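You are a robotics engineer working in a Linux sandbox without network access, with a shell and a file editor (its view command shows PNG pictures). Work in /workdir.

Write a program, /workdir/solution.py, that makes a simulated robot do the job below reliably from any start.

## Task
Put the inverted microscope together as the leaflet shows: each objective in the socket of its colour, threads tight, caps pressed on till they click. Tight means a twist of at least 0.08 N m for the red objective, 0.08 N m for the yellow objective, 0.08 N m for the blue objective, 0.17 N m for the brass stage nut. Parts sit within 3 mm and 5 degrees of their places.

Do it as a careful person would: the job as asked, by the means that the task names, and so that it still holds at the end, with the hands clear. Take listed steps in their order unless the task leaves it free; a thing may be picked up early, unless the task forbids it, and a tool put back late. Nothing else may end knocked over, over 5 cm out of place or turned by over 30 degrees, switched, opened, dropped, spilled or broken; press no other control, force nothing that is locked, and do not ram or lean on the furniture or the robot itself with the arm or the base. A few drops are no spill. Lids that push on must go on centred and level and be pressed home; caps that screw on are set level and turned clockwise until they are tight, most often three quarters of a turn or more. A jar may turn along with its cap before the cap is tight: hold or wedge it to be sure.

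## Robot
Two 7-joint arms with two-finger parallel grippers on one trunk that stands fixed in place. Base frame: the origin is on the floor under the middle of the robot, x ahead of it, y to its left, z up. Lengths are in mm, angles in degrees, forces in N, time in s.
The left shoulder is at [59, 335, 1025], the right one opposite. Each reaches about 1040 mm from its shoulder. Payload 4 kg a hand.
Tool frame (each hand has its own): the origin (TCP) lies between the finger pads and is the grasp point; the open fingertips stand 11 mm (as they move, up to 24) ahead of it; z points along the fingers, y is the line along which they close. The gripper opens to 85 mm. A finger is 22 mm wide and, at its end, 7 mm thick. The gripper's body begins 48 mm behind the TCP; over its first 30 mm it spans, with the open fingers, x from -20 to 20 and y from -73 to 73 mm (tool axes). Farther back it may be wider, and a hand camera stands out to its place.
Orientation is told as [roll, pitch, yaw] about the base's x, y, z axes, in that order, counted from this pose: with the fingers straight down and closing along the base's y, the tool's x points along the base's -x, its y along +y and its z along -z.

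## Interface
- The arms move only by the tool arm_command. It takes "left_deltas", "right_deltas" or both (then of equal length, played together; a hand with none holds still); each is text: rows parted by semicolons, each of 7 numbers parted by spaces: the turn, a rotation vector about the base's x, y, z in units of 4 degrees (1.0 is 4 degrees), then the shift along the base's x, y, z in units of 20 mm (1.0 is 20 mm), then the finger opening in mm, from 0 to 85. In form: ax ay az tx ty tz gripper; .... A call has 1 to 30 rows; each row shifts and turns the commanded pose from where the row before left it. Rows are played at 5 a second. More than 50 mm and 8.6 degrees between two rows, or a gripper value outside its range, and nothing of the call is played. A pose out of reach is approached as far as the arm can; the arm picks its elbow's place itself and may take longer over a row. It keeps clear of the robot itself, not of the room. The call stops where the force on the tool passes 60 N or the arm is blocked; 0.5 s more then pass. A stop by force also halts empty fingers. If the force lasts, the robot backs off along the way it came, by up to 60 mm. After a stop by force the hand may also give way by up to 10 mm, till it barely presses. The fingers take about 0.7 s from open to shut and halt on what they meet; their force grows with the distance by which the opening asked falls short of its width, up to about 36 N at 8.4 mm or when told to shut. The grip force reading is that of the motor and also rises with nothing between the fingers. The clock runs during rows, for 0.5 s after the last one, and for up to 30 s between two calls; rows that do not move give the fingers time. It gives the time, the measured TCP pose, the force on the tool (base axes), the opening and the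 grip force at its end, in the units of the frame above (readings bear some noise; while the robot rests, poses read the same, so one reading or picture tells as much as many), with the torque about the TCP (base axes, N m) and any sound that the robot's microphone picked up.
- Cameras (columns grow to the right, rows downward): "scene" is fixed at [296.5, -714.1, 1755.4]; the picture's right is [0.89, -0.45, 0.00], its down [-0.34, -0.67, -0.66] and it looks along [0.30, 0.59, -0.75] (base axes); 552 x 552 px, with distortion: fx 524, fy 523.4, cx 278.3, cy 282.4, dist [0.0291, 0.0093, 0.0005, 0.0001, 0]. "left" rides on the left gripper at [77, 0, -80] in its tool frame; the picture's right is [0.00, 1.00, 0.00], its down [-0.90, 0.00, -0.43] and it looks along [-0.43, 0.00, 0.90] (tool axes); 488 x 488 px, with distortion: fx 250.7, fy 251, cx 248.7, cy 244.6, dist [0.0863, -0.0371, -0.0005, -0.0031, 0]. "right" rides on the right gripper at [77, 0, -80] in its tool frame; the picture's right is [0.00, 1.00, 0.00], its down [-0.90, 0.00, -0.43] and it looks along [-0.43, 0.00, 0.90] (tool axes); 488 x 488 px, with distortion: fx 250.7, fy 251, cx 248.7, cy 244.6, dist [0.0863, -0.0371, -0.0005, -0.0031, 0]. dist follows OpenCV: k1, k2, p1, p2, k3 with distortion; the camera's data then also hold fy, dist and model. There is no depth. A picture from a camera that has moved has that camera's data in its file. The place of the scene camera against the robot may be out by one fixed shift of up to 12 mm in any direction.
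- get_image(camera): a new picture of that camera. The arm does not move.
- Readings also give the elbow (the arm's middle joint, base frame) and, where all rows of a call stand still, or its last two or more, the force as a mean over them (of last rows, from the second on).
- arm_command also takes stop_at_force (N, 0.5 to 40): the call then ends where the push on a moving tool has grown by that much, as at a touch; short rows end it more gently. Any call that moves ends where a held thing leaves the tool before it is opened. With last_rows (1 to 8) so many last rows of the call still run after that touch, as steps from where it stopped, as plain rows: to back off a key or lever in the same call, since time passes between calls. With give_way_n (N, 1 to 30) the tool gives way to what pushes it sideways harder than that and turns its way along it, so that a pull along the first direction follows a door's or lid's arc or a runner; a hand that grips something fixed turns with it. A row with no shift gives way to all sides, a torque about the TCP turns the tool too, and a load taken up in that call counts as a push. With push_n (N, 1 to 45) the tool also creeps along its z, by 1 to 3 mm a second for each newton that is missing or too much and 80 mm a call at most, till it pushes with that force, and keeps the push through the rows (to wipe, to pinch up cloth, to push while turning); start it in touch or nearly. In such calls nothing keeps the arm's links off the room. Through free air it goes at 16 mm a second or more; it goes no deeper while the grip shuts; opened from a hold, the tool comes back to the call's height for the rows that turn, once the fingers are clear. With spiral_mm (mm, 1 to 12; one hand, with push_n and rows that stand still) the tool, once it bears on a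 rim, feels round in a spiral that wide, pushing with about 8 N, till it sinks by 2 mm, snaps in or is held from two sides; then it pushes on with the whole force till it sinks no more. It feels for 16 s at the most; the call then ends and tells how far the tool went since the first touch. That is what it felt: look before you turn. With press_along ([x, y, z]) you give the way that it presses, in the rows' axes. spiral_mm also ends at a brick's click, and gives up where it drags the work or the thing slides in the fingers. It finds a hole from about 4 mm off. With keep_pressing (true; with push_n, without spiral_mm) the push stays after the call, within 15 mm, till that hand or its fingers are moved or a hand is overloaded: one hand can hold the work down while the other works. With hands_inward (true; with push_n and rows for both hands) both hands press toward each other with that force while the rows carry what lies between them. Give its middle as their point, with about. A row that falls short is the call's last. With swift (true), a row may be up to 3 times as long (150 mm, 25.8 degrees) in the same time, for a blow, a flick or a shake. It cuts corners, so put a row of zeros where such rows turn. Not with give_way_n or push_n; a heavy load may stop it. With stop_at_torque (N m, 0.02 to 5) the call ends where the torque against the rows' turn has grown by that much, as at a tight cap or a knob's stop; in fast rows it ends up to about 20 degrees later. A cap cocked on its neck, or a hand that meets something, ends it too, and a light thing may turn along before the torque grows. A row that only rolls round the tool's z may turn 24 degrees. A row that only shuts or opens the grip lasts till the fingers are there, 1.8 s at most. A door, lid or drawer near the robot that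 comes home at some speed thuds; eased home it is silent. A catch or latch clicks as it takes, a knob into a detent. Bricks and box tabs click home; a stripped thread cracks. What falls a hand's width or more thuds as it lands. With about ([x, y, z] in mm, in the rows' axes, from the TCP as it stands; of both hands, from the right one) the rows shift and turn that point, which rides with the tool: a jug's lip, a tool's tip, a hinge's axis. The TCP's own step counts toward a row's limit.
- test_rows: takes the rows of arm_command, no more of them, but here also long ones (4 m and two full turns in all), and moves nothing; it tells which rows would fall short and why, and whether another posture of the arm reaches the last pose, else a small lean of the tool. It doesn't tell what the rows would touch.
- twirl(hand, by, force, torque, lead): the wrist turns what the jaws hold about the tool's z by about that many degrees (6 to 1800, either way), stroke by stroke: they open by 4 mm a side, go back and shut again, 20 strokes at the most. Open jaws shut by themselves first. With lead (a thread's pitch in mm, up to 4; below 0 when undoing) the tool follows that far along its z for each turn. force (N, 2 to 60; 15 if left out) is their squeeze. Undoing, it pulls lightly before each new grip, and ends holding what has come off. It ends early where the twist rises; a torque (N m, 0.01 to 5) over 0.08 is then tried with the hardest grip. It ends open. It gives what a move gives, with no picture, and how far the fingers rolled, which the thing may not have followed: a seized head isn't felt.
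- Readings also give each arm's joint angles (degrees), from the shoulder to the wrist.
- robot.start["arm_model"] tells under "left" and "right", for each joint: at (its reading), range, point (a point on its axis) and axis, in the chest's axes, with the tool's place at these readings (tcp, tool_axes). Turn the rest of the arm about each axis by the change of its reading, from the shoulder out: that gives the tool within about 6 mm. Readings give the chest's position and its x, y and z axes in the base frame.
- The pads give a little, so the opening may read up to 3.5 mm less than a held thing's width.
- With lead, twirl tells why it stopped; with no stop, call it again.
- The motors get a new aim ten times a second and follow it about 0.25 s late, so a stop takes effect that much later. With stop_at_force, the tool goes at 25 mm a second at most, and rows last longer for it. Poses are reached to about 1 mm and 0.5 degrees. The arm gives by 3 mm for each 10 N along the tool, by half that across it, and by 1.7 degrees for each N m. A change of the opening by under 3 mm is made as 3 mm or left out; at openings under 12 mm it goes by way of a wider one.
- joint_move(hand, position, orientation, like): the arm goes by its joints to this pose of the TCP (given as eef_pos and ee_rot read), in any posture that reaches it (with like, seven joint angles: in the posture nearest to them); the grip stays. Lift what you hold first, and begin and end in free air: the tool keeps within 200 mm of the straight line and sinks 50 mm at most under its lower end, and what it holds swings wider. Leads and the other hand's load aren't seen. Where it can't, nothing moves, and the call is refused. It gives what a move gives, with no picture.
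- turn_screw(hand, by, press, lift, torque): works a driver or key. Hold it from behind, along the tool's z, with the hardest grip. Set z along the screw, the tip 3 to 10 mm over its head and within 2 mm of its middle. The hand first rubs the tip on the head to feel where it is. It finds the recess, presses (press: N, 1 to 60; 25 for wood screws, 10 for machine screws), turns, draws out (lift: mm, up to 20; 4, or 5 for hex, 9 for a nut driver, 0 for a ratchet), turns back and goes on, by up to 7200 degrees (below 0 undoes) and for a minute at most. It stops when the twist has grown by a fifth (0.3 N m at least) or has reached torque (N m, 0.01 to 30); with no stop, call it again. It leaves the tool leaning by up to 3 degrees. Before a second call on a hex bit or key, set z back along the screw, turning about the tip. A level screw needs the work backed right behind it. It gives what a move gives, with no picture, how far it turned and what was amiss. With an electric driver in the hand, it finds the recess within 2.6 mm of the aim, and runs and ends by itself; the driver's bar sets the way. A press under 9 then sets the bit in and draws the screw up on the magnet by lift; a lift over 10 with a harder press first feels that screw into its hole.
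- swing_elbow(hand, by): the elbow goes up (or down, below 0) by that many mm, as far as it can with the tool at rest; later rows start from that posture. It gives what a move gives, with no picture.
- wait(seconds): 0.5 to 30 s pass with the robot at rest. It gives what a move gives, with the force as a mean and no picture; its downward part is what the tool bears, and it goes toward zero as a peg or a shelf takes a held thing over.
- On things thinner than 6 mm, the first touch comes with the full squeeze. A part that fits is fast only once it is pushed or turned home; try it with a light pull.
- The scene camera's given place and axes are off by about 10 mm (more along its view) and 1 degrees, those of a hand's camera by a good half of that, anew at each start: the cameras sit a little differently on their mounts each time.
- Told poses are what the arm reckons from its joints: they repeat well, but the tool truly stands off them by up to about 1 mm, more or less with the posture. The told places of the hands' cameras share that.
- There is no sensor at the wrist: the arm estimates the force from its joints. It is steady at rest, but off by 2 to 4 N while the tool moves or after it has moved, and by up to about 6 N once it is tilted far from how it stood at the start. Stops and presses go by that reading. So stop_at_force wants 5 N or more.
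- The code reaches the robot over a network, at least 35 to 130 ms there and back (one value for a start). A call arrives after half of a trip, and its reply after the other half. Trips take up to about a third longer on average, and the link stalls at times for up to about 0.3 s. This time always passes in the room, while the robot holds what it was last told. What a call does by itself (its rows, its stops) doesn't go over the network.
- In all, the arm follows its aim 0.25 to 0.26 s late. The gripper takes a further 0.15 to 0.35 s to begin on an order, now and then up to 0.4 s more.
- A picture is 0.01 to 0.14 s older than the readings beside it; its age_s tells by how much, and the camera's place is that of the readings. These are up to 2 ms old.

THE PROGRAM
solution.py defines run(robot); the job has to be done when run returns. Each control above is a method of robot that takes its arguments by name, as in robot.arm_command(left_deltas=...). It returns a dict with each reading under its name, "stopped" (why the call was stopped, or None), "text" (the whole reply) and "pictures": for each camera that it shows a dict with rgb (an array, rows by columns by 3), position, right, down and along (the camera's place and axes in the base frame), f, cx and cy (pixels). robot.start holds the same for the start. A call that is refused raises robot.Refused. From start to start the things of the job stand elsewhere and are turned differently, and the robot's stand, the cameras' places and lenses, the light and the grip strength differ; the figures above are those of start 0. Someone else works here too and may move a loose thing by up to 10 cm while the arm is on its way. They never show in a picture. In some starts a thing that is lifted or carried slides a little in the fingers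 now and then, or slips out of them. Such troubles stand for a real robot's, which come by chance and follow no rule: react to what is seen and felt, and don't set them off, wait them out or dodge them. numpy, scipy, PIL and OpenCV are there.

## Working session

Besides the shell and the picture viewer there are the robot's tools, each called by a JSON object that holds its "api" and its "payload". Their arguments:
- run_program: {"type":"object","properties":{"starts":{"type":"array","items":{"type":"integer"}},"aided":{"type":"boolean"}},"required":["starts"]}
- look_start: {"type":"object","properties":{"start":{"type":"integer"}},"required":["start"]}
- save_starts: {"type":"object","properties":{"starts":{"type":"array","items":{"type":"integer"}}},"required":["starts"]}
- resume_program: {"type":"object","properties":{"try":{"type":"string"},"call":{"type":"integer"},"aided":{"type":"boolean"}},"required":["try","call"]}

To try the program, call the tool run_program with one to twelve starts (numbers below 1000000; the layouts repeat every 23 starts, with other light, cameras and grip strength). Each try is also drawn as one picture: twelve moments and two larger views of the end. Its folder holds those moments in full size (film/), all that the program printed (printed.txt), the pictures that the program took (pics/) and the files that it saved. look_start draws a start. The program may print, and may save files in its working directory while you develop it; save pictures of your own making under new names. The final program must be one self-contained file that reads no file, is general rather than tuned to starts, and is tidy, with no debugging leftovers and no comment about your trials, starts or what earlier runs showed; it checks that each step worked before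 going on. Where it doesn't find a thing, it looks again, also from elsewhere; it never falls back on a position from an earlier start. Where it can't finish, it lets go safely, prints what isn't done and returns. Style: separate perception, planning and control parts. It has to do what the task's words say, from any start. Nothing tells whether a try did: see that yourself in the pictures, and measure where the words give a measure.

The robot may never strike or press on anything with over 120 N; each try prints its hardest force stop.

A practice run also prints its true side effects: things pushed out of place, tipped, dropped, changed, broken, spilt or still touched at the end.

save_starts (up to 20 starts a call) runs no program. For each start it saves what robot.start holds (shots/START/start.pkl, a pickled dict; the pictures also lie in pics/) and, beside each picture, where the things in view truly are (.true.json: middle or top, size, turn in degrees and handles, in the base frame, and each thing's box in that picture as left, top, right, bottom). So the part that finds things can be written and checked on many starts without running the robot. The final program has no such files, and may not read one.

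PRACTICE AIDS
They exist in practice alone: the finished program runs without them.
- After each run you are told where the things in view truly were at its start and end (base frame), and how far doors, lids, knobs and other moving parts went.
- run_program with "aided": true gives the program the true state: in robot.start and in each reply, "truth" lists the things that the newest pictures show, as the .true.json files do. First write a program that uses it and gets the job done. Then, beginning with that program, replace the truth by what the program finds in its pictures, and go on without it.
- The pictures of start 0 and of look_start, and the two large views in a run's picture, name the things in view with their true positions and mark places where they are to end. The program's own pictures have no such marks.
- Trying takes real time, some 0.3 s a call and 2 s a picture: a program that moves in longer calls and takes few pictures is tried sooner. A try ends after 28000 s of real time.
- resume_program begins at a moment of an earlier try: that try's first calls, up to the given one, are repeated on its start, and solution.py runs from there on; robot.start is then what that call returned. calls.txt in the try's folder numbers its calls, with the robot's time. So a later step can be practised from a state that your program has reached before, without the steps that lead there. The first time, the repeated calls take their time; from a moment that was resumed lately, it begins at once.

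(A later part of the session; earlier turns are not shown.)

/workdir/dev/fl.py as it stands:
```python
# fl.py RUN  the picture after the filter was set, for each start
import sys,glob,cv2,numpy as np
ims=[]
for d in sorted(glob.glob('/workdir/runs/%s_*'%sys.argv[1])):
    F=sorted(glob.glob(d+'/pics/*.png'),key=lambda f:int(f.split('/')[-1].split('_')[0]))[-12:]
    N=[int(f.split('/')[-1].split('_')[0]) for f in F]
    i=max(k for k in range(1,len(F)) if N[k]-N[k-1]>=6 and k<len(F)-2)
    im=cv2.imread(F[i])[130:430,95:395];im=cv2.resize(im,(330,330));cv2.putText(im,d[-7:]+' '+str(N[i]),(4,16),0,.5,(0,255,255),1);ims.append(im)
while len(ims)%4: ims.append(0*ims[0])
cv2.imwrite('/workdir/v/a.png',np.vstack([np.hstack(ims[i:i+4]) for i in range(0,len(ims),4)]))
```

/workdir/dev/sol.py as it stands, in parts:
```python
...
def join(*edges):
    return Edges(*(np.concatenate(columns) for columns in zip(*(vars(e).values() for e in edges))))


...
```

{"api": "run_program", "payload": {"starts": [20,21,22,92,93,94,95]}}

```text
start 20: the program ran to its end; ended at 1573 s after 685 calls; force stops 0; side effects: none; picture: runs/037_start20/film.png
truly, at the start (base frame, mm): stage plate middle [645.0, 338.0, 925.0], turned -88.0 degrees; blue dish ring middle [684.0, 515.0, 908.0], turned -80.0 degrees; pink culture dish middle [756.0, 270.0, 906.0], turned -70.0 degrees; binocular head middle [567.0, -118.0, 941.0], turned -89.0 degrees; eyepiece middle [592.0, -208.0, 926.0], turned -95.0 degrees; eyepiece middle [569.0, -257.0, 926.0], turned -93.0 degrees; lamp pillar middle [712.0, -95.0, 994.0], turned -103.0 degrees; condenser middle [688.0, -226.0, 928.0], turned -64.0 degrees; green filter middle [570.0, -380.0, 906.0], turned -62.0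 degrees; red objective middle [546.0, 379.0, 923.0], turned -92.0 degrees; yellow objective middle [544.0, 329.0, 927.0], turned -92.0 degrees; blue objective middle [548.0, 429.0, 931.0], turned -92.0 degrees; black socket stopper middle [542.0, 279.0, 916.0], turned -92.0 degrees; brass stage nut middle [601.0, 545.0, 908.0], turned -98.0 degrees; brass stage nut middle [586.0, 491.0, 908.0], turned -121.0 degrees; grey eyecup middle [510.0, -273.0, 908.0], turned -100.0 degrees
truly, at the end (base frame, mm): stage plate middle [694.0, 88.0, 1039.0], turned -91.0 degrees; blue dish ring middle [694.0, 87.0, 1039.0], turned -110.0 degrees; pink culture dish middle [693.0, 87.0, 1049.0], turned -80.0 degrees; binocular head middle [538.0, 92.0, 1037.0], turned -91.0 degrees; eyepiece middle [503.0, 124.0, 1071.0], turned -93.0 degrees; eyepiece middle [502.0, 62.0, 1071.0], turned -76.0 degrees; lamp pillar middle [737.0, 86.0, 1054.0], turned -91.0 degrees; condenser middle [692.0, 87.0, 1133.0], turned -44.0 degrees; black socket stopper middle [627.0, 89.0, 982.0], turned -113.0 degrees; brass stage nut middle [695.0, 157.0, 1044.0], turned -115.0 degrees; brass stage nut middle [692.0, 18.0, 1044.0], turned -140.0 degrees; grey eyecup middle [486.0, 124.0, 1092.0], turned -81.0 degrees; grey eyecup middle [484.0, 62.0, 1092.0], turned -78.0 degrees; red port cap middle [564.0, 91.0, 1056.0], turned -82.0 degrees; lamp house middle [691.0, 87.0, 1181.0], turned -55.0 degrees; lens holder middle [545.0, 354.0, 905.0], turned -92.0 degrees
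binocular head: the fingers did not close on it
The microscope is assembled.

start 21: the program ran to its end; ended at 1595 s after 674 calls; force stops 0; side effects: none; picture: runs/037_start21/film.png
truly, at the start (base frame, mm): stage plate middle [707.0, 157.0, 925.0], turned -101.0 degrees; blue dish ring middle [740.0, 288.0, 908.0], turned -102.0 degrees; pink culture dish middle [828.0, 207.0, 906.0], turned -66.0 degrees; binocular head middle [504.0, -204.0, 941.0], turned -101.0 degrees; eyepiece middle [532.0, -321.0, 926.0], turned -106.0 degrees; eyepiece middle [525.0, -375.0, 926.0], turned -88.0 degrees; lamp pillar middle [649.0, -221.0, 994.0], turned -120.0 degrees; condenser middle [634.0, -351.0, 928.0], turned -117.0 degrees; green filter middle [492.0, -463.0, 906.0], turned -81.0 degrees; red objective middle [590.0, 230.0, 923.0], turned -97.0 degrees; yellow objective middle [584.0, 181.0, 927.0], turned -97.0 degrees; blue objective middle [596.0, 280.0, 931.0], turned -97.0 degrees; black socket stopper middle [578.0, 131.0, 916.0], turned -97.0 degrees; brass stage nut middle [599.0, 391.0, 908.0], turned -117.0 degrees; brass stage nut middle [687.0, 407.0, 908.0], turned -108.0 degrees; grey eyecup middle [437.0, -355.0, 908.0], turned -108.0 degrees
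truly, at the end (base frame, mm): stage plate middle [690.0, -44.0, 1039.0], turned -102.0 degrees; blue dish ring middle [690.0, -44.0, 1039.0], turned -111.0 degrees; pink culture dish middle [690.0, -43.0, 1049.0], turned -85.0 degrees; binocular head middle [537.0, -10.0, 1037.0], turned -102.0 degrees; eyepiece middle [496.0, -33.0, 1071.0], turned -85.0 degrees; eyepiece middle [509.0, 28.0, 1071.0], turned -93.0 degrees; lamp pillar middle [732.0, -52.0, 1054.0], turned -102.0 degrees; condenser middle [687.0, -43.0, 1133.0], turned -100.0 degrees; black socket stopper middle [625.0, -29.0, 982.0], turned -108.0 degrees; brass stage nut middle [674.0, -112.0, 1044.0], turned -122.0 degrees; brass stage nut middle [704.0, 25.0, 1044.0], turned -114.0 degrees; grey eyecup middle [479.0, -29.0, 1092.0], turned -93.0 degrees; grey eyecup middle [492.0, 32.0, 1092.0], turned -80.0 degrees; red port cap middle [563.0, -16.0, 1056.0], turned -102.0 degrees; lamp house middle [687.0, -43.0, 1181.0], turned -76.0 degrees; lens holder middle [587.0, 206.0, 905.0], turned -97.0 degrees
The microscope is assembled.

start 22: the program ran to its end; ended at 1834 s after 797 calls; force stops 0; side effects: none; picture: runs/037_start22/film.png
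truly, at the start (base frame, mm): stage plate middle [582.0, 484.0, 925.0], turned -77.0 degrees; blue dish ring middle [647.0, 678.0, 908.0], turned -77.0 degrees; pink culture dish middle [711.0, 502.0, 906.0], turned -76.0 degrees; binocular head middle [570.0, 37.0, 941.0], turned -90.0 degrees; eyepiece middle [603.0, -56.0, 926.0], turned -60.0 degrees; eyepiece middle [636.0, -140.0, 926.0], turned -59.0 degrees; lamp pillar middle [758.0, 38.0, 994.0], turned -73.0 degrees; condenser middle [697.0, -81.0, 928.0], turned -59.0 degrees; green filter middle [703.0, -174.0, 906.0], turned -70.0 degrees; red objective middle [468.0, 479.0, 923.0], turned -82.0 degrees; yellow objective middle [475.0, 429.0, 927.0], turned -82.0 degrees; blue objective middle [461.0, 528.0, 931.0], turned -82.0 degrees; black socket stopper middle [482.0, 379.0, 916.0], turned -82.0 degrees; brass stage nut middle [432.0, 585.0, 908.0], turned -67.0 degrees; brass stage nut middle [563.0, 620.0, 908.0], turned -65.0 degrees; grey eyecup middle [535.0, -148.0, 908.0], turned -87.0 degrees
truly, at the end (base frame, mm): stage plate middle [667.0, 230.0, 1039.0], turned -81.0 degrees; blue dish ring middle [667.0, 231.0, 1039.0], turned -117.0 degrees; pink culture dish middle [668.0, 231.0, 1049.0], turned -96.0 degrees; binocular head middle [513.0, 204.0, 1037.0], turned -81.0 degrees; eyepiece middle [484.0, 168.0, 1071.0], turned -56.0 degrees; eyepiece middle [473.0, 229.0, 1071.0], turned -88.0 degrees; lamp pillar middle [710.0, 237.0, 1054.0], turned -81.0 degrees; condenser middle [666.0, 230.0, 1133.0], turned -39.0 degrees; red objective middle [629.0, 256.0, 989.0], turned -40.0 degrees; blue objective middle [640.0, 191.0, 997.0], turned -78.0 degrees; black socket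 stopper middle [602.0, 218.0, 982.0], turned -103.0 degrees; brass stage nut middle [655.0, 298.0, 1044.0], turned -151.0 degrees; brass stage nut middle [678.0, 160.0, 1044.0], turned -60.0 degrees; grey eyecup middle [466.0, 165.0, 1092.0], turned -69.0 degrees; grey eyecup middle [456.0, 226.0, 1092.0], turned -67.0 degrees; red port cap middle [539.0, 209.0, 1056.0], turned -66.0 degrees
eyepiece: the right arm was stopped: stopped in row 6 (right hand): the held thing left the tool; the commanded pose is now the measured one
eyepiece: the right arm was stopped: stopped in row 30 (right hand): the held thing left the tool; the commanded pose is now the measured one
The microscope is assembled.

start 92: the program ran to its end; ended at 2254 s after 968 calls; force stops 0; side effects: none; picture: runs/037_start92/film.png
truly, at the start (base frame, mm): stage plate middle [681.0, 239.0, 925.0], turned -106.0 degrees; blue dish ring middle [758.0, 406.0, 908.0], turned -99.0 degrees; pink culture dish middle [802.0, 294.0, 906.0], turned -91.0 degrees; binocular head middle [535.0, -158.0, 941.0], turned -87.0 degrees; eyepiece middle [586.0, -276.0, 926.0], turned -67.0 degrees; eyepiece middle [591.0, -340.0, 926.0], turned -80.0 degrees; lamp pillar middle [734.0, -197.0, 994.0], turned -87.0 degrees; condenser middle [663.0, -305.0, 928.0], turned -88.0 degrees; green filter middle [500.0, -455.0, 906.0], turned -124.0 degrees; red objective middle [571.0, 271.0, 923.0], turned -95.0 degrees; yellow objective middle [567.0, 222.0, 927.0], turned -95.0 degrees; blue objective middle [576.0, 321.0, 931.0], turned -95.0 degrees; black socket stopper middle [562.0, 172.0, 916.0], turned -95.0 degrees; brass stage nut middle [581.0, 376.0, 908.0], turned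 -99.0 degrees; brass stage nut middle [679.0, 421.0, 908.0], turned -106.0 degrees; grey eyecup middle [512.0, -371.0, 908.0], turned -91.0 degrees
truly, at the end (base frame, mm): stage plate middle [687.0, -8.0, 1039.0], turned -99.0 degrees; blue dish ring middle [687.0, -8.0, 1039.0], turned -109.0 degrees; pink culture dish middle [687.0, -8.0, 1049.0], turned -110.0 degrees; binocular head middle [533.0, 16.0, 1037.0], turned -99.0 degrees; eyepiece middle [493.0, -8.0, 1071.0], turned -55.0 degrees; eyepiece middle [503.0, 53.0, 1071.0], turned -39.0 degrees; lamp pillar middle [729.0, -15.0, 1054.0], turned -99.0 degrees; condenser middle [685.0, -8.0, 1133.0], turned -48.0 degrees; black socket stopper middle [621.0, 2.0, 982.0], turned -106.0 degrees; brass stage nut middle [698.0, 61.0, 1044.0], turned -162.0 degrees; brass stage nut middle [675.0, -77.0, 1044.0], turned -110.0 degrees; grey eyecup middle [485.0, 55.0, 1092.0], turned -76.0 degrees; grey eyecup middle [476.0, -6.0, 1092.0], turned -87.0 degrees; red port cap middle [559.0, 12.0, 1056.0], turned -81.0 degrees; lamp house middle [685.0, -8.0, 1181.0], turned -64.0 degrees; lens holder middle [569.0, 246.0, 905.0], turned -95.0 degrees
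blue dish ring: the left arm was stopped: stopped in row 10 (left hand): the held thing left the tool; the commanded pose is now the measured one
blue dish ring: the left arm was stopped: stopped in row 26 (left hand): the held thing left the tool; the commanded pose is now the measured one
condenser: the right arm was stopped: stopped in row 15 (right hand): the held thing left the tool; the commanded pose is now the measured one
condenser: the right arm was stopped: stopped in row 4 (right hand): the held thing left the tool; the commanded pose is now the measured one
The microscope is assembled.

start 93: the program ran to its end; ended at 1568 s after 681 calls; force stops 0; side effects: none; picture: runs/037_start93/film.png
truly, at the start (base frame, mm): stage plate middle [641.0, 333.0, 925.0], turned -83.0 degrees; blue dish ring middle [716.0, 532.0, 908.0], turned -118.0 degrees; pink culture dish middle [777.0, 430.0, 906.0], turned -116.0 degrees; binocular head middle [541.0, -64.0, 941.0], turned -71.0 degrees; eyepiece middle [587.0, -219.0, 926.0], turned -67.0 degrees; eyepiece middle [651.0, -292.0, 926.0], turned -88.0 degrees; lamp pillar middle [795.0, -86.0, 994.0], turned -59.0 degrees; condenser middle [670.0, -207.0, 928.0], turned -92.0 degrees; green filter middle [589.0, -276.0, 906.0], turned -92.0 degrees; red objective middle [505.0, 323.0, 923.0], turned -86.0 degrees; yellow objective middle [509.0, 273.0, 927.0], turned -86.0 degrees; blue objective middle [501.0, 373.0, 931.0], turned -86.0 degrees; black socket stopper middle [512.0, 224.0, 916.0], turned -86.0 degrees; brass stage nut middle [526.0, 535.0, 908.0], turned -106.0 degrees; brass stage nut middle [485.0, 490.0, 908.0], turned -87.0 degrees; grey eyecup middle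 [535.0, -277.0, 908.0], turned -105.0 degrees
truly, at the end (base frame, mm): stage plate middle [685.0, 94.0, 1039.0], turned -89.0 degrees; blue dish ring middle [685.0, 94.0, 1039.0], turned -148.0 degrees; pink culture dish middle [684.0, 94.0, 1049.0], turned -136.0 degrees; binocular head middle [528.0, 93.0, 1037.0], turned -89.0 degrees; eyepiece middle [493.0, 123.0, 1071.0], turned -53.0 degrees; eyepiece middle [494.0, 61.0, 1071.0], turned -81.0 degrees; lamp pillar middle [727.0, 95.0, 1054.0], turned -89.0 degrees; condenser middle [682.0, 94.0, 1133.0], turned -83.0 degrees; green filter middle [682.0, 94.0, 1164.0], turned -73.0 degrees; red objective middle [651.0, 127.0, 989.0], turned -49.0 degrees; blue objective middle [652.0, 61.0, 997.0], turned -84.0 degrees; black socket stopper middle [618.0, 94.0, 982.0], turned -86.0 degrees; brass stage nut middle [685.0, 25.0, 1044.0], turned -118.0 degrees; brass stage nut middle [683.0, 165.0, 1044.0], turned -74.0 degrees; grey eyecup middle [475.0, 123.0, 1092.0], turned -85.0 degrees; grey eyecup middle [476.0, 61.0, 1092.0], turned -36.0 degrees
binocular head: the left arm was stopped: stopped in row 8 (left hand): the held thing left the tool; the commanded pose is now the measured one
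The microscope is assembled.

start 94: the program ran to its end; ended at 1500 s after 624 calls; force stops 0; side effects: none; picture: runs/037_start94/film.png
truly, at the start (base frame, mm): stage plate middle [574.0, 444.0, 925.0], turned -82.0 degrees; blue dish ring middle [603.0, 638.0, 908.0], turned -88.0 degrees; pink culture dish middle [709.0, 521.0, 906.0], turned -100.0 degrees; binocular head middle [549.0, -11.0, 941.0], turned -72.0 degrees; eyepiece middle [653.0, -101.0, 926.0], turned -98.0 degrees; eyepiece middle [619.0, -161.0, 926.0], turned -79.0 degrees; lamp pillar middle [733.0, 44.0, 994.0], turned -84.0 degrees; condenser middle [740.0, -66.0, 928.0], turned -86.0 degrees; green filter middle [642.0, -227.0, 906.0], turned -107.0 degrees; red objective middle [474.0, 427.0, 923.0], turned -79.0 degrees; yellow objective middle [483.0, 378.0, 927.0], turned -79.0 degrees; blue objective middle [464.0, 476.0, 931.0], turned -79.0 degrees; black socket stopper middle [492.0, 329.0, 916.0], turned -79.0 degrees; brass stage nut middle [475.0, 630.0, 908.0], turned -67.0 degrees; brass stage nut middle [514.0, 594.0, 908.0], turned -81.0 degrees; grey eyecup middle [554.0, -164.0, 908.0], turned -88.0 degrees
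truly, at the end (base frame, mm): stage plate middle [666.0, 217.0, 1039.0], turned -79.0 degrees; blue dish ring middle [666.0, 216.0, 1039.0], turned -118.0 degrees; pink culture dish middle [665.0, 215.0, 1049.0], turned -121.0 degrees; binocular head middle [512.0, 187.0, 1037.0], turned -79.0 degrees; eyepiece middle [472.0, 210.0, 1071.0], turned -79.0 degrees; eyepiece middle [484.0, 150.0, 1071.0], turned -71.0 degrees; lamp pillar middle [708.0, 224.0, 1054.0], turned -79.0 degrees; condenser middle [664.0, 216.0, 1133.0], turned -75.0 degrees; brass stage nut middle [679.0, 147.0, 1044.0], turned -41.0 degrees; grey eyecup middle [455.0, 207.0, 1092.0], turned -69.0 degrees; grey eyecup middle [467.0, 146.0, 1092.0], turned -60.0 degrees; red port cap middle [538.0, 192.0, 1056.0], turned -55.0 degrees; lamp house middle [664.0, 216.0, 1181.0], turned -57.0 degrees; lens holder middle [478.0, 402.0, 905.0], turned -79.0 degrees; stage rest middle [574.0, 444.0, 907.0], turned -82.0 degrees
truly, parts that move: lot records drawer slides from 0 (shut) to 400 (open) mm: 0 at the start, 0 to 0 on the way, 0 at the end
The microscope is assembled.

start 95: the program ran to its end; ended at 1704 s after 750 calls; force stops 0; side effects: none; picture: runs/037_start95/film.png
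truly, at the start (base frame, mm): stage plate middle [682.0, 299.0, 925.0], turned -102.0 degrees; blue dish ring middle [752.0, 445.0, 908.0], turned -118.0 degrees; pink culture dish middle [793.0, 187.0, 906.0], turned -89.0 degrees; binocular head middle [543.0, -159.0, 941.0], turned -115.0 degrees; eyepiece middle [641.0, -303.0, 926.0], turned -117.0 degrees; eyepiece middle [575.0, -300.0, 926.0], turned -80.0 degrees; lamp pillar middle [726.0, -152.0, 994.0], turned -109.0 degrees; condenser middle [725.0, -292.0, 928.0], turned -125.0 degrees; green filter middle [577.0, -436.0, 906.0], turned -76.0 degrees; red objective middle [572.0, 323.0, 923.0], turned -104.0 degrees; yellow objective middle [560.0, 274.0, 927.0], turned -104.0 degrees; blue objective middle [583.0, 371.0, 931.0], turned -104.0 degrees; black socket stopper middle [548.0, 226.0, 916.0], turned -104.0 degrees; brass stage nut middle [691.0, 489.0, 908.0], turned -89.0 degrees; brass stage nut middle [565.0, 465.0, 908.0], turned -127.0 degrees; grey eyecup middle [499.0, -322.0, 908.0], turned -80.0 degrees
truly, at the end (base frame, mm): stage plate middle [699.0, 32.0, 1039.0], turned -96.0 degrees; blue dish ring middle [699.0, 32.0, 1039.0], turned -139.0 degrees; pink culture dish middle [698.0, 32.0, 1049.0], turned -69.0 degrees; binocular head middle [543.0, 49.0, 1037.0], turned -96.0 degrees; lamp pillar middle [741.0, 26.0, 1054.0], turned -96.0 degrees; condenser middle [697.0, 31.0, 1133.0], turned -104.0 degrees; black socket stopper middle [633.0, 39.0, 982.0], turned -125.0 degrees; brass stage nut middle [691.0, -38.0, 1044.0], turned -108.0 degrees; brass stage nut middle [706.0, 101.0, 1044.0], turned -143.0 degrees; lamp house middle [697.0, 31.0, 1181.0], turned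 -60.0 degrees; lens holder middle [566.0, 298.0, 905.0], turned -104.0 degrees; stage rest middle [683.0, 299.0, 907.0], turned -102.0 degrees
truly, parts that move: lot records drawer slides from 0 (shut) to 400 (open) mm: 0 at the start, 0 to 0 on the way, 0 at the end
The microscope is assembled.
```

```bash
cd /workdir; md5sum solution.py; python dev/fl.py 037; cat > dev/en.py <<'E'
import sys,glob,cv2,numpy as np
ims=[]
for pat in sys.argv[1:]:
  for d in sorted(glob.glob('/workdir/runs/%s*'%pat)):
    im=cv2.imread(sorted(glob.glob(d+'/film/*.png'))[-1]);h=im.shape[0];im=cv2.resize(im[int(.18*h):int(.82*h),int(.18*h):int(.82*h)],(440,440),interpolation=cv2.INTER_CUBIC);cv2.putText(im,d.split('_')[-1],(4,16),0,.6,(0,255,255),2);ims.append(im)
while len(ims)%3: ims.append(0*ims[0])
cv2.imwrite('/workdir/v/b.png',np.vstack([np.hstack(ims[i:i+3]) for i in range(0,len(ims),3)]))
E
python dev/en.py 037 036_start86 036_start88
```

```text
1d7afa44f40a72cb4773958bb7c19362  solution.py
```

View /workdir/v/b.png

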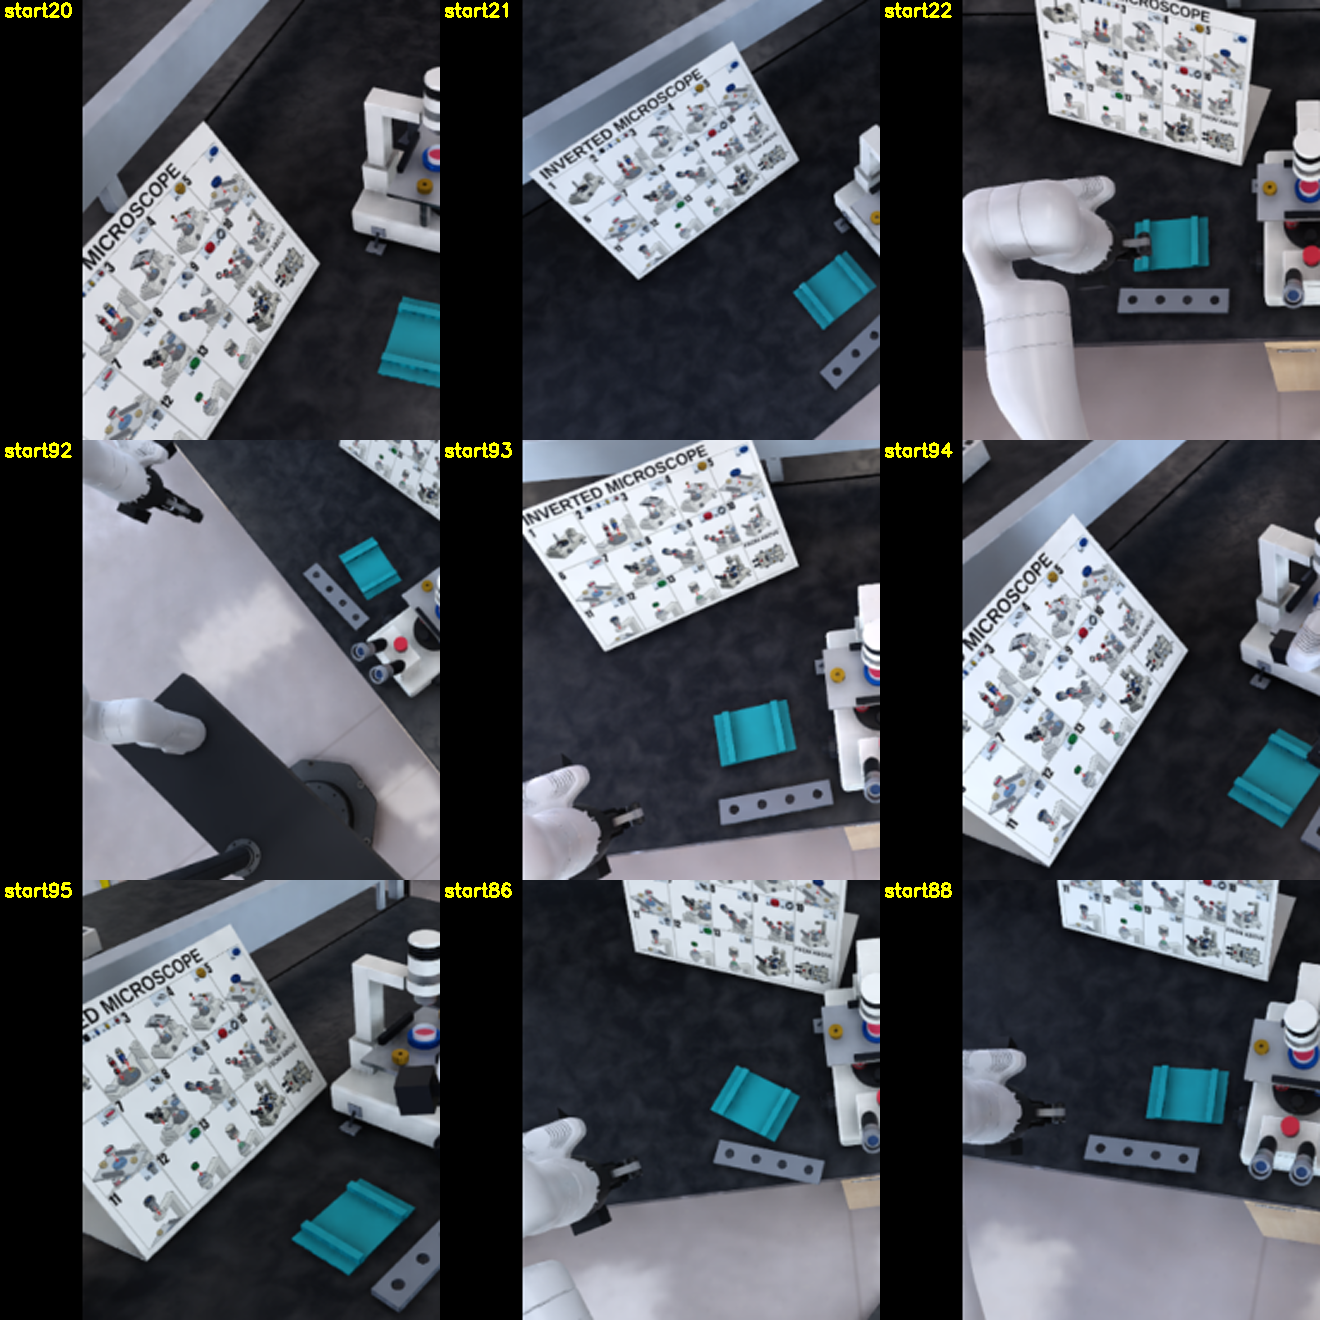

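View /workdir/v/a.png

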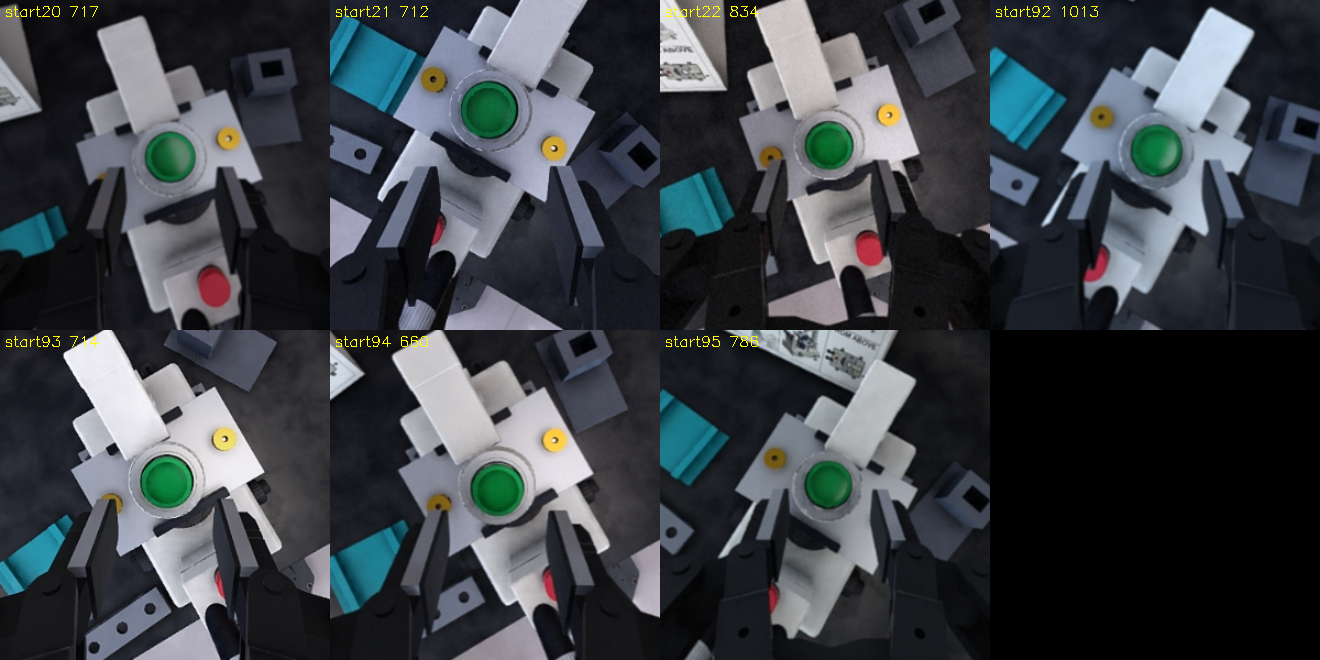

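```bash
cd /workdir && python - <<'E'
import cv2,glob,numpy as np
L=[l.split() for l in open('runs/037_start95/calls.txt') if l[0].isdigit()]
print(' '.join(l[0] for l in L if 'get_image' in l and int(l[0])>60))
F=sorted(glob.glob('runs/037_start95/film/*.png'));print(F[-3:],cv2.imread(F[-1]).shape)
P=sorted(glob.glob('runs/037_start95/pics/*.png'),key=lambda f:int(f.split('/')[-1].split('_')[0]))
a=[cv2.imread(f) for f in F[-2:]];h,w=a[0].shape[:2]
ims=[cv2.resize(i[:,(w-h)//2:(w+h)//2],(440,440)) for i in a]+[cv2.resize(cv2.imread(P[k]),(440,440)) for k in (-20,-19,-16,-12)]
cv2.imwrite('v/b.png',np.vstack([np.hstack(ims[:3]),np.hstack(ims[3:])]))
E
```

```text
61 63 65 68 72 75 89 93 96 141 143 147 151 196 198 202 206 249 251 255 259 265 267 271 275 352 354 358 362 444 446 448 450 454 458 464 466 468 470 474 477 486 489 493 496 502 504 506 508 512 516 526 528 532 536 542 545 547 549 553 557 574 576 578 582 586 610 612 614 618 622 649 653 656 679 682 684 686 690 694 704 706 708 710 714 718 725 727 731 735
['runs/037_start95/film/09_1233s.png', 'runs/037_start95/film/10_1445s.png', 'runs/037_start95/film/11_1704s.png'] (400, 640, 3)
```

View /workdir/v/b.png

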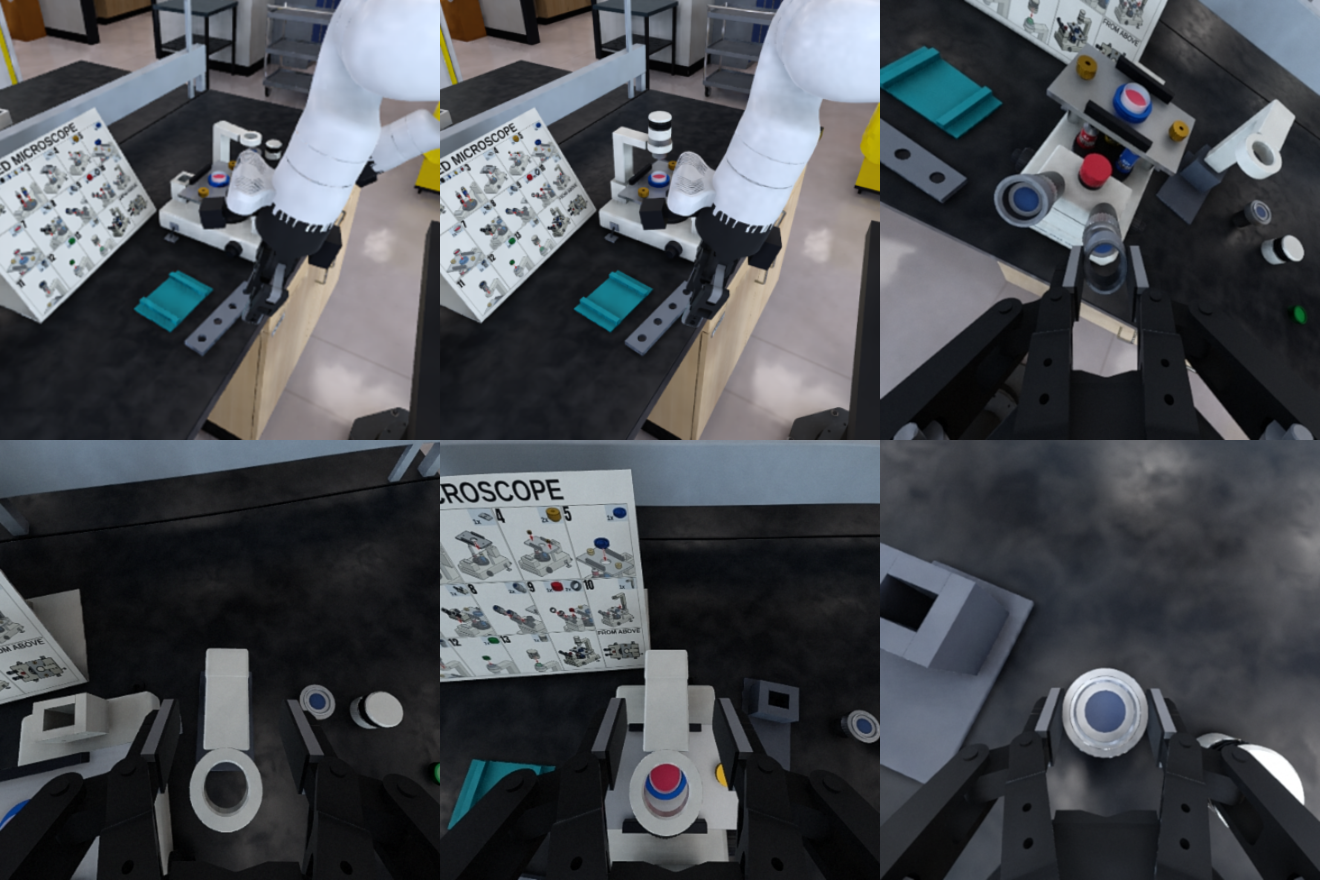

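{"api": "run_program", "payload": {"starts": [96,97,98,99,100,101,102]}}

```text
start 96: the program ran to its end; ended at 1846 s after 768 calls; force stops 0; side effects: none; picture: runs/038_start96/film.png
truly, at the start (base frame, mm): stage plate middle [615.0, 359.0, 925.0], turned -95.0 degrees; blue dish ring middle [604.0, 593.0, 908.0], turned -45.0 degrees; pink culture dish middle [713.0, 502.0, 906.0], turned -103.0 degrees; binocular head middle [557.0, -54.0, 941.0], turned -87.0 degrees; eyepiece middle [677.0, -135.0, 926.0], turned -45.0 degrees; eyepiece middle [690.0, -205.0, 926.0], turned -98.0 degrees; lamp pillar middle [704.0, -27.0, 994.0], turned -77.0 degrees; condenser middle [784.0, -116.0, 928.0], turned -70.0 degrees; green filter middle [619.0, -298.0, 906.0], turned -53.0 degrees; red objective middle [484.0, 373.0, 923.0], turned -80.0 degrees; yellow objective middle [492.0, 324.0, 927.0], turned -80.0 degrees; blue objective middle [475.0, 422.0, 931.0], turned -80.0 degrees; black socket stopper middle [501.0, 275.0, 916.0], turned -80.0 degrees; brass stage nut middle [482.0, 599.0, 908.0], turned -108.0 degrees; brass stage nut middle [479.0, 533.0, 908.0], turned -76.0 degrees; grey eyecup middle [561.0, -221.0, 908.0], turned -69.0 degrees
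truly, at the end (base frame, mm): stage plate middle [678.0, 159.0, 1039.0], turned -84.0 degrees; blue dish ring middle [678.0, 158.0, 1039.0], turned -85.0 degrees; pink culture dish middle [678.0, 158.0, 1049.0], turned -123.0 degrees; binocular head middle [523.0, 143.0, 1037.0], turned -84.0 degrees; eyepiece middle [485.0, 170.0, 1071.0], turned 16.0 degrees; eyepiece middle [491.0, 108.0, 1071.0], turned -84.0 degrees; lamp pillar middle [721.0, 164.0, 1054.0], turned -84.0 degrees; condenser middle [676.0, 160.0, 1133.0], turned -69.0 degrees; green filter middle [676.0, 160.0, 1164.0], turned -33.0 degrees; blue objective middle [648.0, 123.0, 997.0], turned -77.0 degrees; black socket stopper middle [612.0, 153.0, 982.0], turned -80.0 degrees; brass stage nut middle [671.0, 229.0, 1044.0], turned -50.0 degrees; brass stage nut middle [685.0, 90.0, 1044.0], turned -83.0 degrees; grey eyecup middle [474.0, 107.0, 1092.0], turned -55.0 degrees; grey eyecup middle [467.0, 168.0, 1092.0], turned -60.0 degrees; red port cap middle [549.0, 146.0, 1056.0], turned -77.0 degrees
stage plate: the left arm was stopped: stopped in row 5 (left hand): the held thing left the tool; the commanded pose is now the measured one
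brass stage nut: the left arm was stopped: stopped in row 8 (left hand): the held thing left the tool; the commanded pose is now the measured one
eyepiece: the right arm was stopped: stopped in row 5 (right hand): the held thing left the tool; the commanded pose is now the measured one
The microscope is assembled.

start 97: the program ran to its end; ended at 1466 s after 626 calls; force stops 0; side effects: none; picture: runs/038_start97/film.png
truly, at the start (base frame, mm): stage plate middle [596.0, 350.0, 925.0], turned -84.0 degrees; blue dish ring middle [683.0, 567.0, 908.0], turned -71.0 degrees; pink culture dish middle [707.0, 388.0, 906.0], turned -66.0 degrees; binocular head middle [585.0, -47.0, 941.0], turned -89.0 degrees; eyepiece middle [692.0, -200.0, 926.0], turned -77.0 degrees; eyepiece middle [637.0, -212.0, 926.0], turned -65.0 degrees; lamp pillar middle [729.0, -21.0, 994.0], turned -74.0 degrees; condenser middle [714.0, -123.0, 928.0], turned -99.0 degrees; green filter middle [676.0, -318.0, 906.0], turned -100.0 degrees; red objective middle [486.0, 357.0, 923.0], turned -85.0 degrees; yellow objective middle [490.0, 307.0, 927.0], turned -85.0 degrees; blue objective middle [481.0, 406.0, 931.0], turned -85.0 degrees; black socket stopper middle [494.0, 257.0, 916.0], turned -85.0 degrees; brass stage nut middle [461.0, 572.0, 908.0], turned -89.0 degrees; brass stage nut middle [585.0, 571.0, 908.0], turned -77.0 degrees; grey eyecup middle [575.0, -220.0, 908.0], turned -79.0 degrees
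truly, at the end (base frame, mm): stage plate middle [677.0, 162.0, 1039.0], turned -83.0 degrees; blue dish ring middle [677.0, 161.0, 1039.0], turned -101.0 degrees; pink culture dish middle [677.0, 161.0, 1049.0], turned -76.0 degrees; binocular head middle [522.0, 145.0, 1037.0], turned -83.0 degrees; eyepiece middle [491.0, 110.0, 1071.0], turned -71.0 degrees; eyepiece middle [484.0, 171.0, 1071.0], turned -50.0 degrees; lamp pillar middle [720.0, 168.0, 1054.0], turned -83.0 degrees; condenser middle [675.0, 162.0, 1133.0], turned -90.0 degrees; black socket stopper middle [612.0, 155.0, 982.0], turned -75.0 degrees; brass stage nut middle [669.0, 232.0, 1044.0], turned -106.0 degrees; brass stage nut middle [685.0, 93.0, 1044.0], turned -86.0 degrees; grey eyecup middle [474.0, 108.0, 1092.0], turned -65.0 degrees; grey eyecup middle [466.0, 169.0, 1092.0], turned -44.0 degrees; red port cap middle [549.0, 148.0, 1056.0], turned -59.0 degrees; lamp house middle [675.0, 162.0, 1181.0], turned -55.0 degrees; lens holder middle [488.0, 332.0, 905.0], turned -85.0 degrees
The microscope is assembled.

start 98: the program ran to its end; ended at 1549 s after 660 calls; force stops 0; side effects: none; picture: runs/038_start98/film.png
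truly, at the start (base frame, mm): stage plate middle [596.0, 386.0, 925.0], turned -86.0 degrees; blue dish ring middle [585.0, 561.0, 908.0], turned -60.0 degrees; pink culture dish middle [684.0, 527.0, 906.0], turned -73.0 degrees; binocular head middle [530.0, -29.0, 941.0], turned -83.0 degrees; eyepiece middle [599.0, -125.0, 926.0], turned -104.0 degrees; eyepiece middle [598.0, -203.0, 926.0], turned -102.0 degrees; lamp pillar middle [697.0, -34.0, 994.0], turned -80.0 degrees; condenser middle [746.0, -127.0, 928.0], turned -116.0 degrees; green filter middle [644.0, -308.0, 906.0], turned -83.0 degrees; red objective middle [488.0, 397.0, 923.0], turned -80.0 degrees; yellow objective middle [497.0, 348.0, 927.0], turned -80.0 degrees; blue objective middle [480.0, 447.0, 931.0], turned -80.0 degrees; black socket stopper middle [506.0, 299.0, 916.0], turned -80.0 degrees; brass stage nut middle [565.0, 645.0, 908.0], turned -58.0 degrees; brass stage nut middle [462.0, 562.0, 908.0], turned -96.0 degrees; grey eyecup middle [521.0, -210.0, 908.0], turned -69.0 degrees
truly, at the end (base frame, mm): stage plate middle [665.0, 174.0, 1039.0], turned -84.0 degrees; blue dish ring middle [665.0, 174.0, 1039.0], turned -90.0 degrees; pink culture dish middle [665.0, 174.0, 1049.0], turned -102.0 degrees; binocular head middle [510.0, 157.0, 1037.0], turned -84.0 degrees; eyepiece middle [479.0, 123.0, 1071.0], turned -76.0 degrees; eyepiece middle [472.0, 184.0, 1071.0], turned -83.0 degrees; lamp pillar middle [709.0, 178.0, 1054.0], turned -84.0 degrees; condenser middle [664.0, 173.0, 1133.0], turned -106.0 degrees; black socket stopper middle [600.0, 166.0, 982.0], turned -81.0 degrees; brass stage nut middle [673.0, 103.0, 1044.0], turned -60.0 degrees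; brass stage nut middle [658.0, 243.0, 1044.0], turned -120.0 degrees; grey eyecup middle [455.0, 183.0, 1092.0], turned -79.0 degrees; grey eyecup middle [461.0, 121.0, 1092.0], turned -63.0 degrees; red port cap middle [537.0, 160.0, 1056.0], turned -43.0 degrees; lamp house middle [663.0, 173.0, 1181.0], turned -52.0 degrees; lens holder middle [493.0, 373.0, 905.0], turned -80.0 degrees
The microscope is assembled.

start 99: the program ran to its end; ended at 1547 s after 658 calls; force stops 0; side effects: none; picture: runs/038_start99/film.png
truly, at the start (base frame, mm): stage plate middle [631.0, 387.0, 925.0], turned -88.0 degrees; blue dish ring middle [733.0, 556.0, 908.0], turned -117.0 degrees; pink culture dish middle [722.0, 479.0, 906.0], turned -78.0 degrees; binocular head middle [555.0, -26.0, 941.0], turned -113.0 degrees; eyepiece middle [625.0, -135.0, 926.0], turned -81.0 degrees; eyepiece middle [626.0, -209.0, 926.0], turned -96.0 degrees; lamp pillar middle [718.0, -42.0, 994.0], turned -83.0 degrees; condenser middle [758.0, -146.0, 928.0], turned -95.0 degrees; green filter middle [667.0, -290.0, 906.0], turned -123.0 degrees; red objective middle [518.0, 357.0, 923.0], turned -98.0 degrees; yellow objective middle [512.0, 307.0, 927.0], turned -98.0 degrees; blue objective middle [525.0, 406.0, 931.0], turned -98.0 degrees; black socket stopper middle [505.0, 258.0, 916.0], turned -98.0 degrees; brass stage nut middle [452.0, 559.0, 908.0], turned -77.0 degrees; brass stage nut middle [573.0, 538.0, 908.0], turned -96.0 degrees; grey eyecup middle [554.0, -236.0, 908.0], turned -81.0 degrees
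truly, at the end (base frame, mm): stage plate middle [675.0, 147.0, 1039.0], turned -86.0 degrees; blue dish ring middle [674.0, 147.0, 1039.0], turned 114.0 degrees; pink culture dish middle [674.0, 147.0, 1049.0], turned -99.0 degrees; binocular head middle [519.0, 136.0, 1037.0], turned -86.0 degrees; eyepiece middle [482.0, 164.0, 1071.0], turned -67.0 degrees; eyepiece middle [487.0, 103.0, 1071.0], turned -78.0 degrees; lamp pillar middle [718.0, 150.0, 1054.0], turned -86.0 degrees; condenser middle [673.0, 147.0, 1133.0], turned -94.0 degrees; green filter middle [672.0, 147.0, 1164.0], turned -102.0 degrees; black socket stopper middle [609.0, 143.0, 982.0], turned -78.0 degrees; brass stage nut middle [670.0, 217.0, 1044.0], turned -89.0 degrees; brass stage nut middle [680.0, 78.0, 1044.0], turned -104.0 degrees; grey eyecup middle [464.0, 163.0, 1092.0], turned -74.0 degrees; grey eyecup middle [469.0, 101.0, 1092.0], turned -80.0 degrees; red port cap middle [546.0, 138.0, 1056.0], turned -98.0 degrees; lamp house middle [672.0, 147.0, 1181.0], turned -69.0 degrees
blue dish ring: the left arm was stopped: stopped in row 22 (left hand): the held thing left the tool; the commanded pose is now the measured one
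The microscope is assembled.

start 100: the program ran to its end; ended at 1543 s after 642 calls; force stops 0; side effects: none; picture: runs/038_start100/film.png
truly, at the start (base frame, mm): stage plate middle [634.0, 309.0, 925.0], turned -92.0 degrees; blue dish ring middle [657.0, 484.0, 908.0], turned -98.0 degrees; pink culture dish middle [738.0, 348.0, 906.0], turned -63.0 degrees; binocular head middle [527.0, -56.0, 941.0], turned -82.0 degrees; eyepiece middle [556.0, -150.0, 926.0], turned -77.0 degrees; eyepiece middle [581.0, -260.0, 926.0], turned -70.0 degrees; lamp pillar middle [765.0, -120.0, 994.0], turned -96.0 degrees; condenser middle [622.0, -146.0, 928.0], turned -81.0 degrees; green filter middle [652.0, -386.0, 906.0], turned -102.0 degrees; red objective middle [532.0, 350.0, 923.0], turned -89.0 degrees; yellow objective middle [533.0, 300.0, 927.0], turned -89.0 degrees; blue objective middle [531.0, 400.0, 931.0], turned -89.0 degrees; black socket stopper middle [534.0, 250.0, 916.0], turned -89.0 degrees; brass stage nut middle [522.0, 463.0, 908.0], turned -94.0 degrees; brass stage nut middle [546.0, 523.0, 908.0], turned -90.0 degrees; grey eyecup middle [522.0, -280.0, 908.0], turned -82.0 degrees
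truly, at the end (base frame, mm): stage plate middle [682.0, 91.0, 1039.0], turned -89.0 degrees; blue dish ring middle [682.0, 91.0, 1039.0], turned -123.0 degrees; pink culture dish middle [681.0, 91.0, 1049.0], turned -82.0 degrees; binocular head middle [526.0, 89.0, 1037.0], turned -89.0 degrees; eyepiece middle [490.0, 120.0, 1071.0], turned -71.0 degrees; eyepiece middle [492.0, 57.0, 1071.0], turned -55.0 degrees; lamp pillar middle [725.0, 92.0, 1054.0], turned -89.0 degrees; condenser middle [680.0, 92.0, 1133.0], turned -70.0 degrees; green filter middle [680.0, 92.0, 1164.0], turned -91.0 degrees; red objective middle [649.0, 124.0, 989.0], turned -47.0 degrees; blue objective middle [650.0, 58.0, 997.0], turned -89.0 degrees; black socket stopper middle [616.0, 90.0, 982.0], turned -109.0 degrees; brass stage nut middle [681.0, 161.0, 1044.0], turned -129.0 degrees; brass stage nut middle [683.0, 21.0, 1044.0], turned -96.0 degrees; grey eyecup middle [473.0, 119.0, 1092.0], turned -67.0 degrees; grey eyecup middle [474.0, 57.0, 1092.0], turned -53.0 degrees
The microscope is assembled.

start 101: the program ran to its end; ended at 1567 s after 690 calls; force stops 0; side effects: none; picture: runs/038_start101/film.png
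truly, at the start (base frame, mm): stage plate middle [665.0, 333.0, 925.0], turned -77.0 degrees; blue dish ring middle [718.0, 524.0, 908.0], turned -106.0 degrees; pink culture dish middle [800.0, 386.0, 906.0], turned -104.0 degrees; binocular head middle [623.0, -84.0, 941.0], turned -94.0 degrees; eyepiece middle [642.0, -199.0, 926.0], turned -83.0 degrees; eyepiece middle [650.0, -261.0, 926.0], turned -91.0 degrees; lamp pillar middle [821.0, -92.0, 994.0], turned -75.0 degrees; condenser middle [715.0, -200.0, 928.0], turned -88.0 degrees; green filter middle [625.0, -314.0, 906.0], turned -78.0 degrees; red objective middle [542.0, 358.0, 923.0], turned -85.0 degrees; yellow objective middle [547.0, 308.0, 927.0], turned -85.0 degrees; blue objective middle [538.0, 408.0, 931.0], turned -85.0 degrees; black socket stopper middle [551.0, 258.0, 916.0], turned -85.0 degrees; brass stage nut middle [542.0, 484.0, 908.0], turned -94.0 degrees; brass stage nut middle [646.0, 545.0, 908.0], turned -75.0 degrees; grey eyecup middle [570.0, -245.0, 908.0], turned -75.0 degrees
truly, at the end (base frame, mm): stage plate middle [720.0, 123.0, 1039.0], turned -88.0 degrees; blue dish ring middle [720.0, 123.0, 1039.0], turned -135.0 degrees; pink culture dish middle [720.0, 123.0, 1049.0], turned -124.0 degrees; binocular head middle [564.0, 116.0, 1037.0], turned -88.0 degrees; eyepiece middle [527.0, 146.0, 1071.0], turned -91.0 degrees; eyepiece middle [530.0, 84.0, 1071.0], turned -82.0 degrees; lamp pillar middle [763.0, 124.0, 1054.0], turned -88.0 degrees; condenser middle [717.0, 122.0, 1133.0], turned -68.0 degrees; blue objective middle [688.0, 88.0, 997.0], turned -78.0 degrees; black socket stopper middle [653.0, 119.0, 982.0], turned -84.0 degrees; brass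 stage nut middle [716.0, 192.0, 1044.0], turned -110.0 degrees; brass stage nut middle [722.0, 52.0, 1044.0], turned -91.0 degrees; grey eyecup middle [510.0, 145.0, 1092.0], turned -61.0 degrees; grey eyecup middle [512.0, 83.0, 1092.0], turned -96.0 degrees; red port cap middle [590.0, 117.0, 1056.0], turned -84.0 degrees; lamp house middle [717.0, 122.0, 1181.0], turned -93.0 degrees
brass stage nut: the fingers did not close on it
The microscope is assembled.

start 102: the program ran to its end; ended at 1613 s after 672 calls; force stops 0; side effects: none; picture: runs/038_start102/film.png
truly, at the start (base frame, mm): stage plate middle [581.0, 460.0, 925.0], turned -79.0 degrees; blue dish ring middle [626.0, 617.0, 908.0], turned -93.0 degrees; pink culture dish middle [686.0, 501.0, 906.0], turned -115.0 degrees; binocular head middle [586.0, 37.0, 941.0], turned -95.0 degrees; eyepiece middle [597.0, -56.0, 926.0], turned -90.0 degrees; eyepiece middle [672.0, -93.0, 926.0], turned -103.0 degrees; lamp pillar middle [736.0, 58.0, 994.0], turned -87.0 degrees; condenser middle [765.0, -75.0, 928.0], turned -100.0 degrees; green filter middle [608.0, -123.0, 906.0], turned -107.0 degrees; red objective middle [437.0, 459.0, 923.0], turned -83.0 degrees; yellow objective middle [444.0, 409.0, 927.0], turned -83.0 degrees; blue objective middle [431.0, 509.0, 931.0], turned -83.0 degrees; black socket stopper middle [450.0, 360.0, 916.0], turned -83.0 degrees; brass stage nut middle [402.0, 590.0, 908.0], turned -68.0 degrees; brass stage nut middle [516.0, 621.0, 908.0], turned -47.0 degrees; grey eyecup middle [551.0, -161.0, 908.0], turned -81.0 degrees
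truly, at the end (base frame, mm): stage plate middle [658.0, 226.0, 1039.0], turned -81.0 degrees; blue dish ring middle [657.0, 227.0, 1039.0], turned -123.0 degrees; pink culture dish middle [657.0, 226.0, 1049.0], turned -135.0 degrees; binocular head middle [504.0, 201.0, 1037.0], turned -81.0 degrees; eyepiece middle [475.0, 165.0, 1071.0], turned -82.0 degrees; eyepiece middle [465.0, 226.0, 1071.0], turned -67.0 degrees; lamp pillar middle [701.0, 233.0, 1054.0], turned -81.0 degrees; condenser middle [656.0, 226.0, 1133.0], turned -80.0 degrees; black socket stopper middle [593.0, 215.0, 982.0], turned -103.0 degrees; brass stage nut middle [647.0, 295.0, 1044.0], turned -121.0 degrees; brass stage nut middle [669.0, 157.0, 1044.0], turned -50.0 degrees; grey eyecup middle [447.0, 223.0, 1092.0], turned -67.0 degrees; grey eyecup middle [457.0, 162.0, 1092.0], turned -36.0 degrees; red port cap middle [530.0, 205.0, 1056.0], turned -72.0 degrees; lamp house middle [656.0, 226.0, 1181.0], turned -30.0 degrees; lens holder middle [441.0, 434.0, 905.0], turned -83.0 degrees
stage plate: the left arm was stopped: stopped in row 1 (left hand): the held thing left the tool; the commanded pose is now the measured one
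The microscope is assembled.
```

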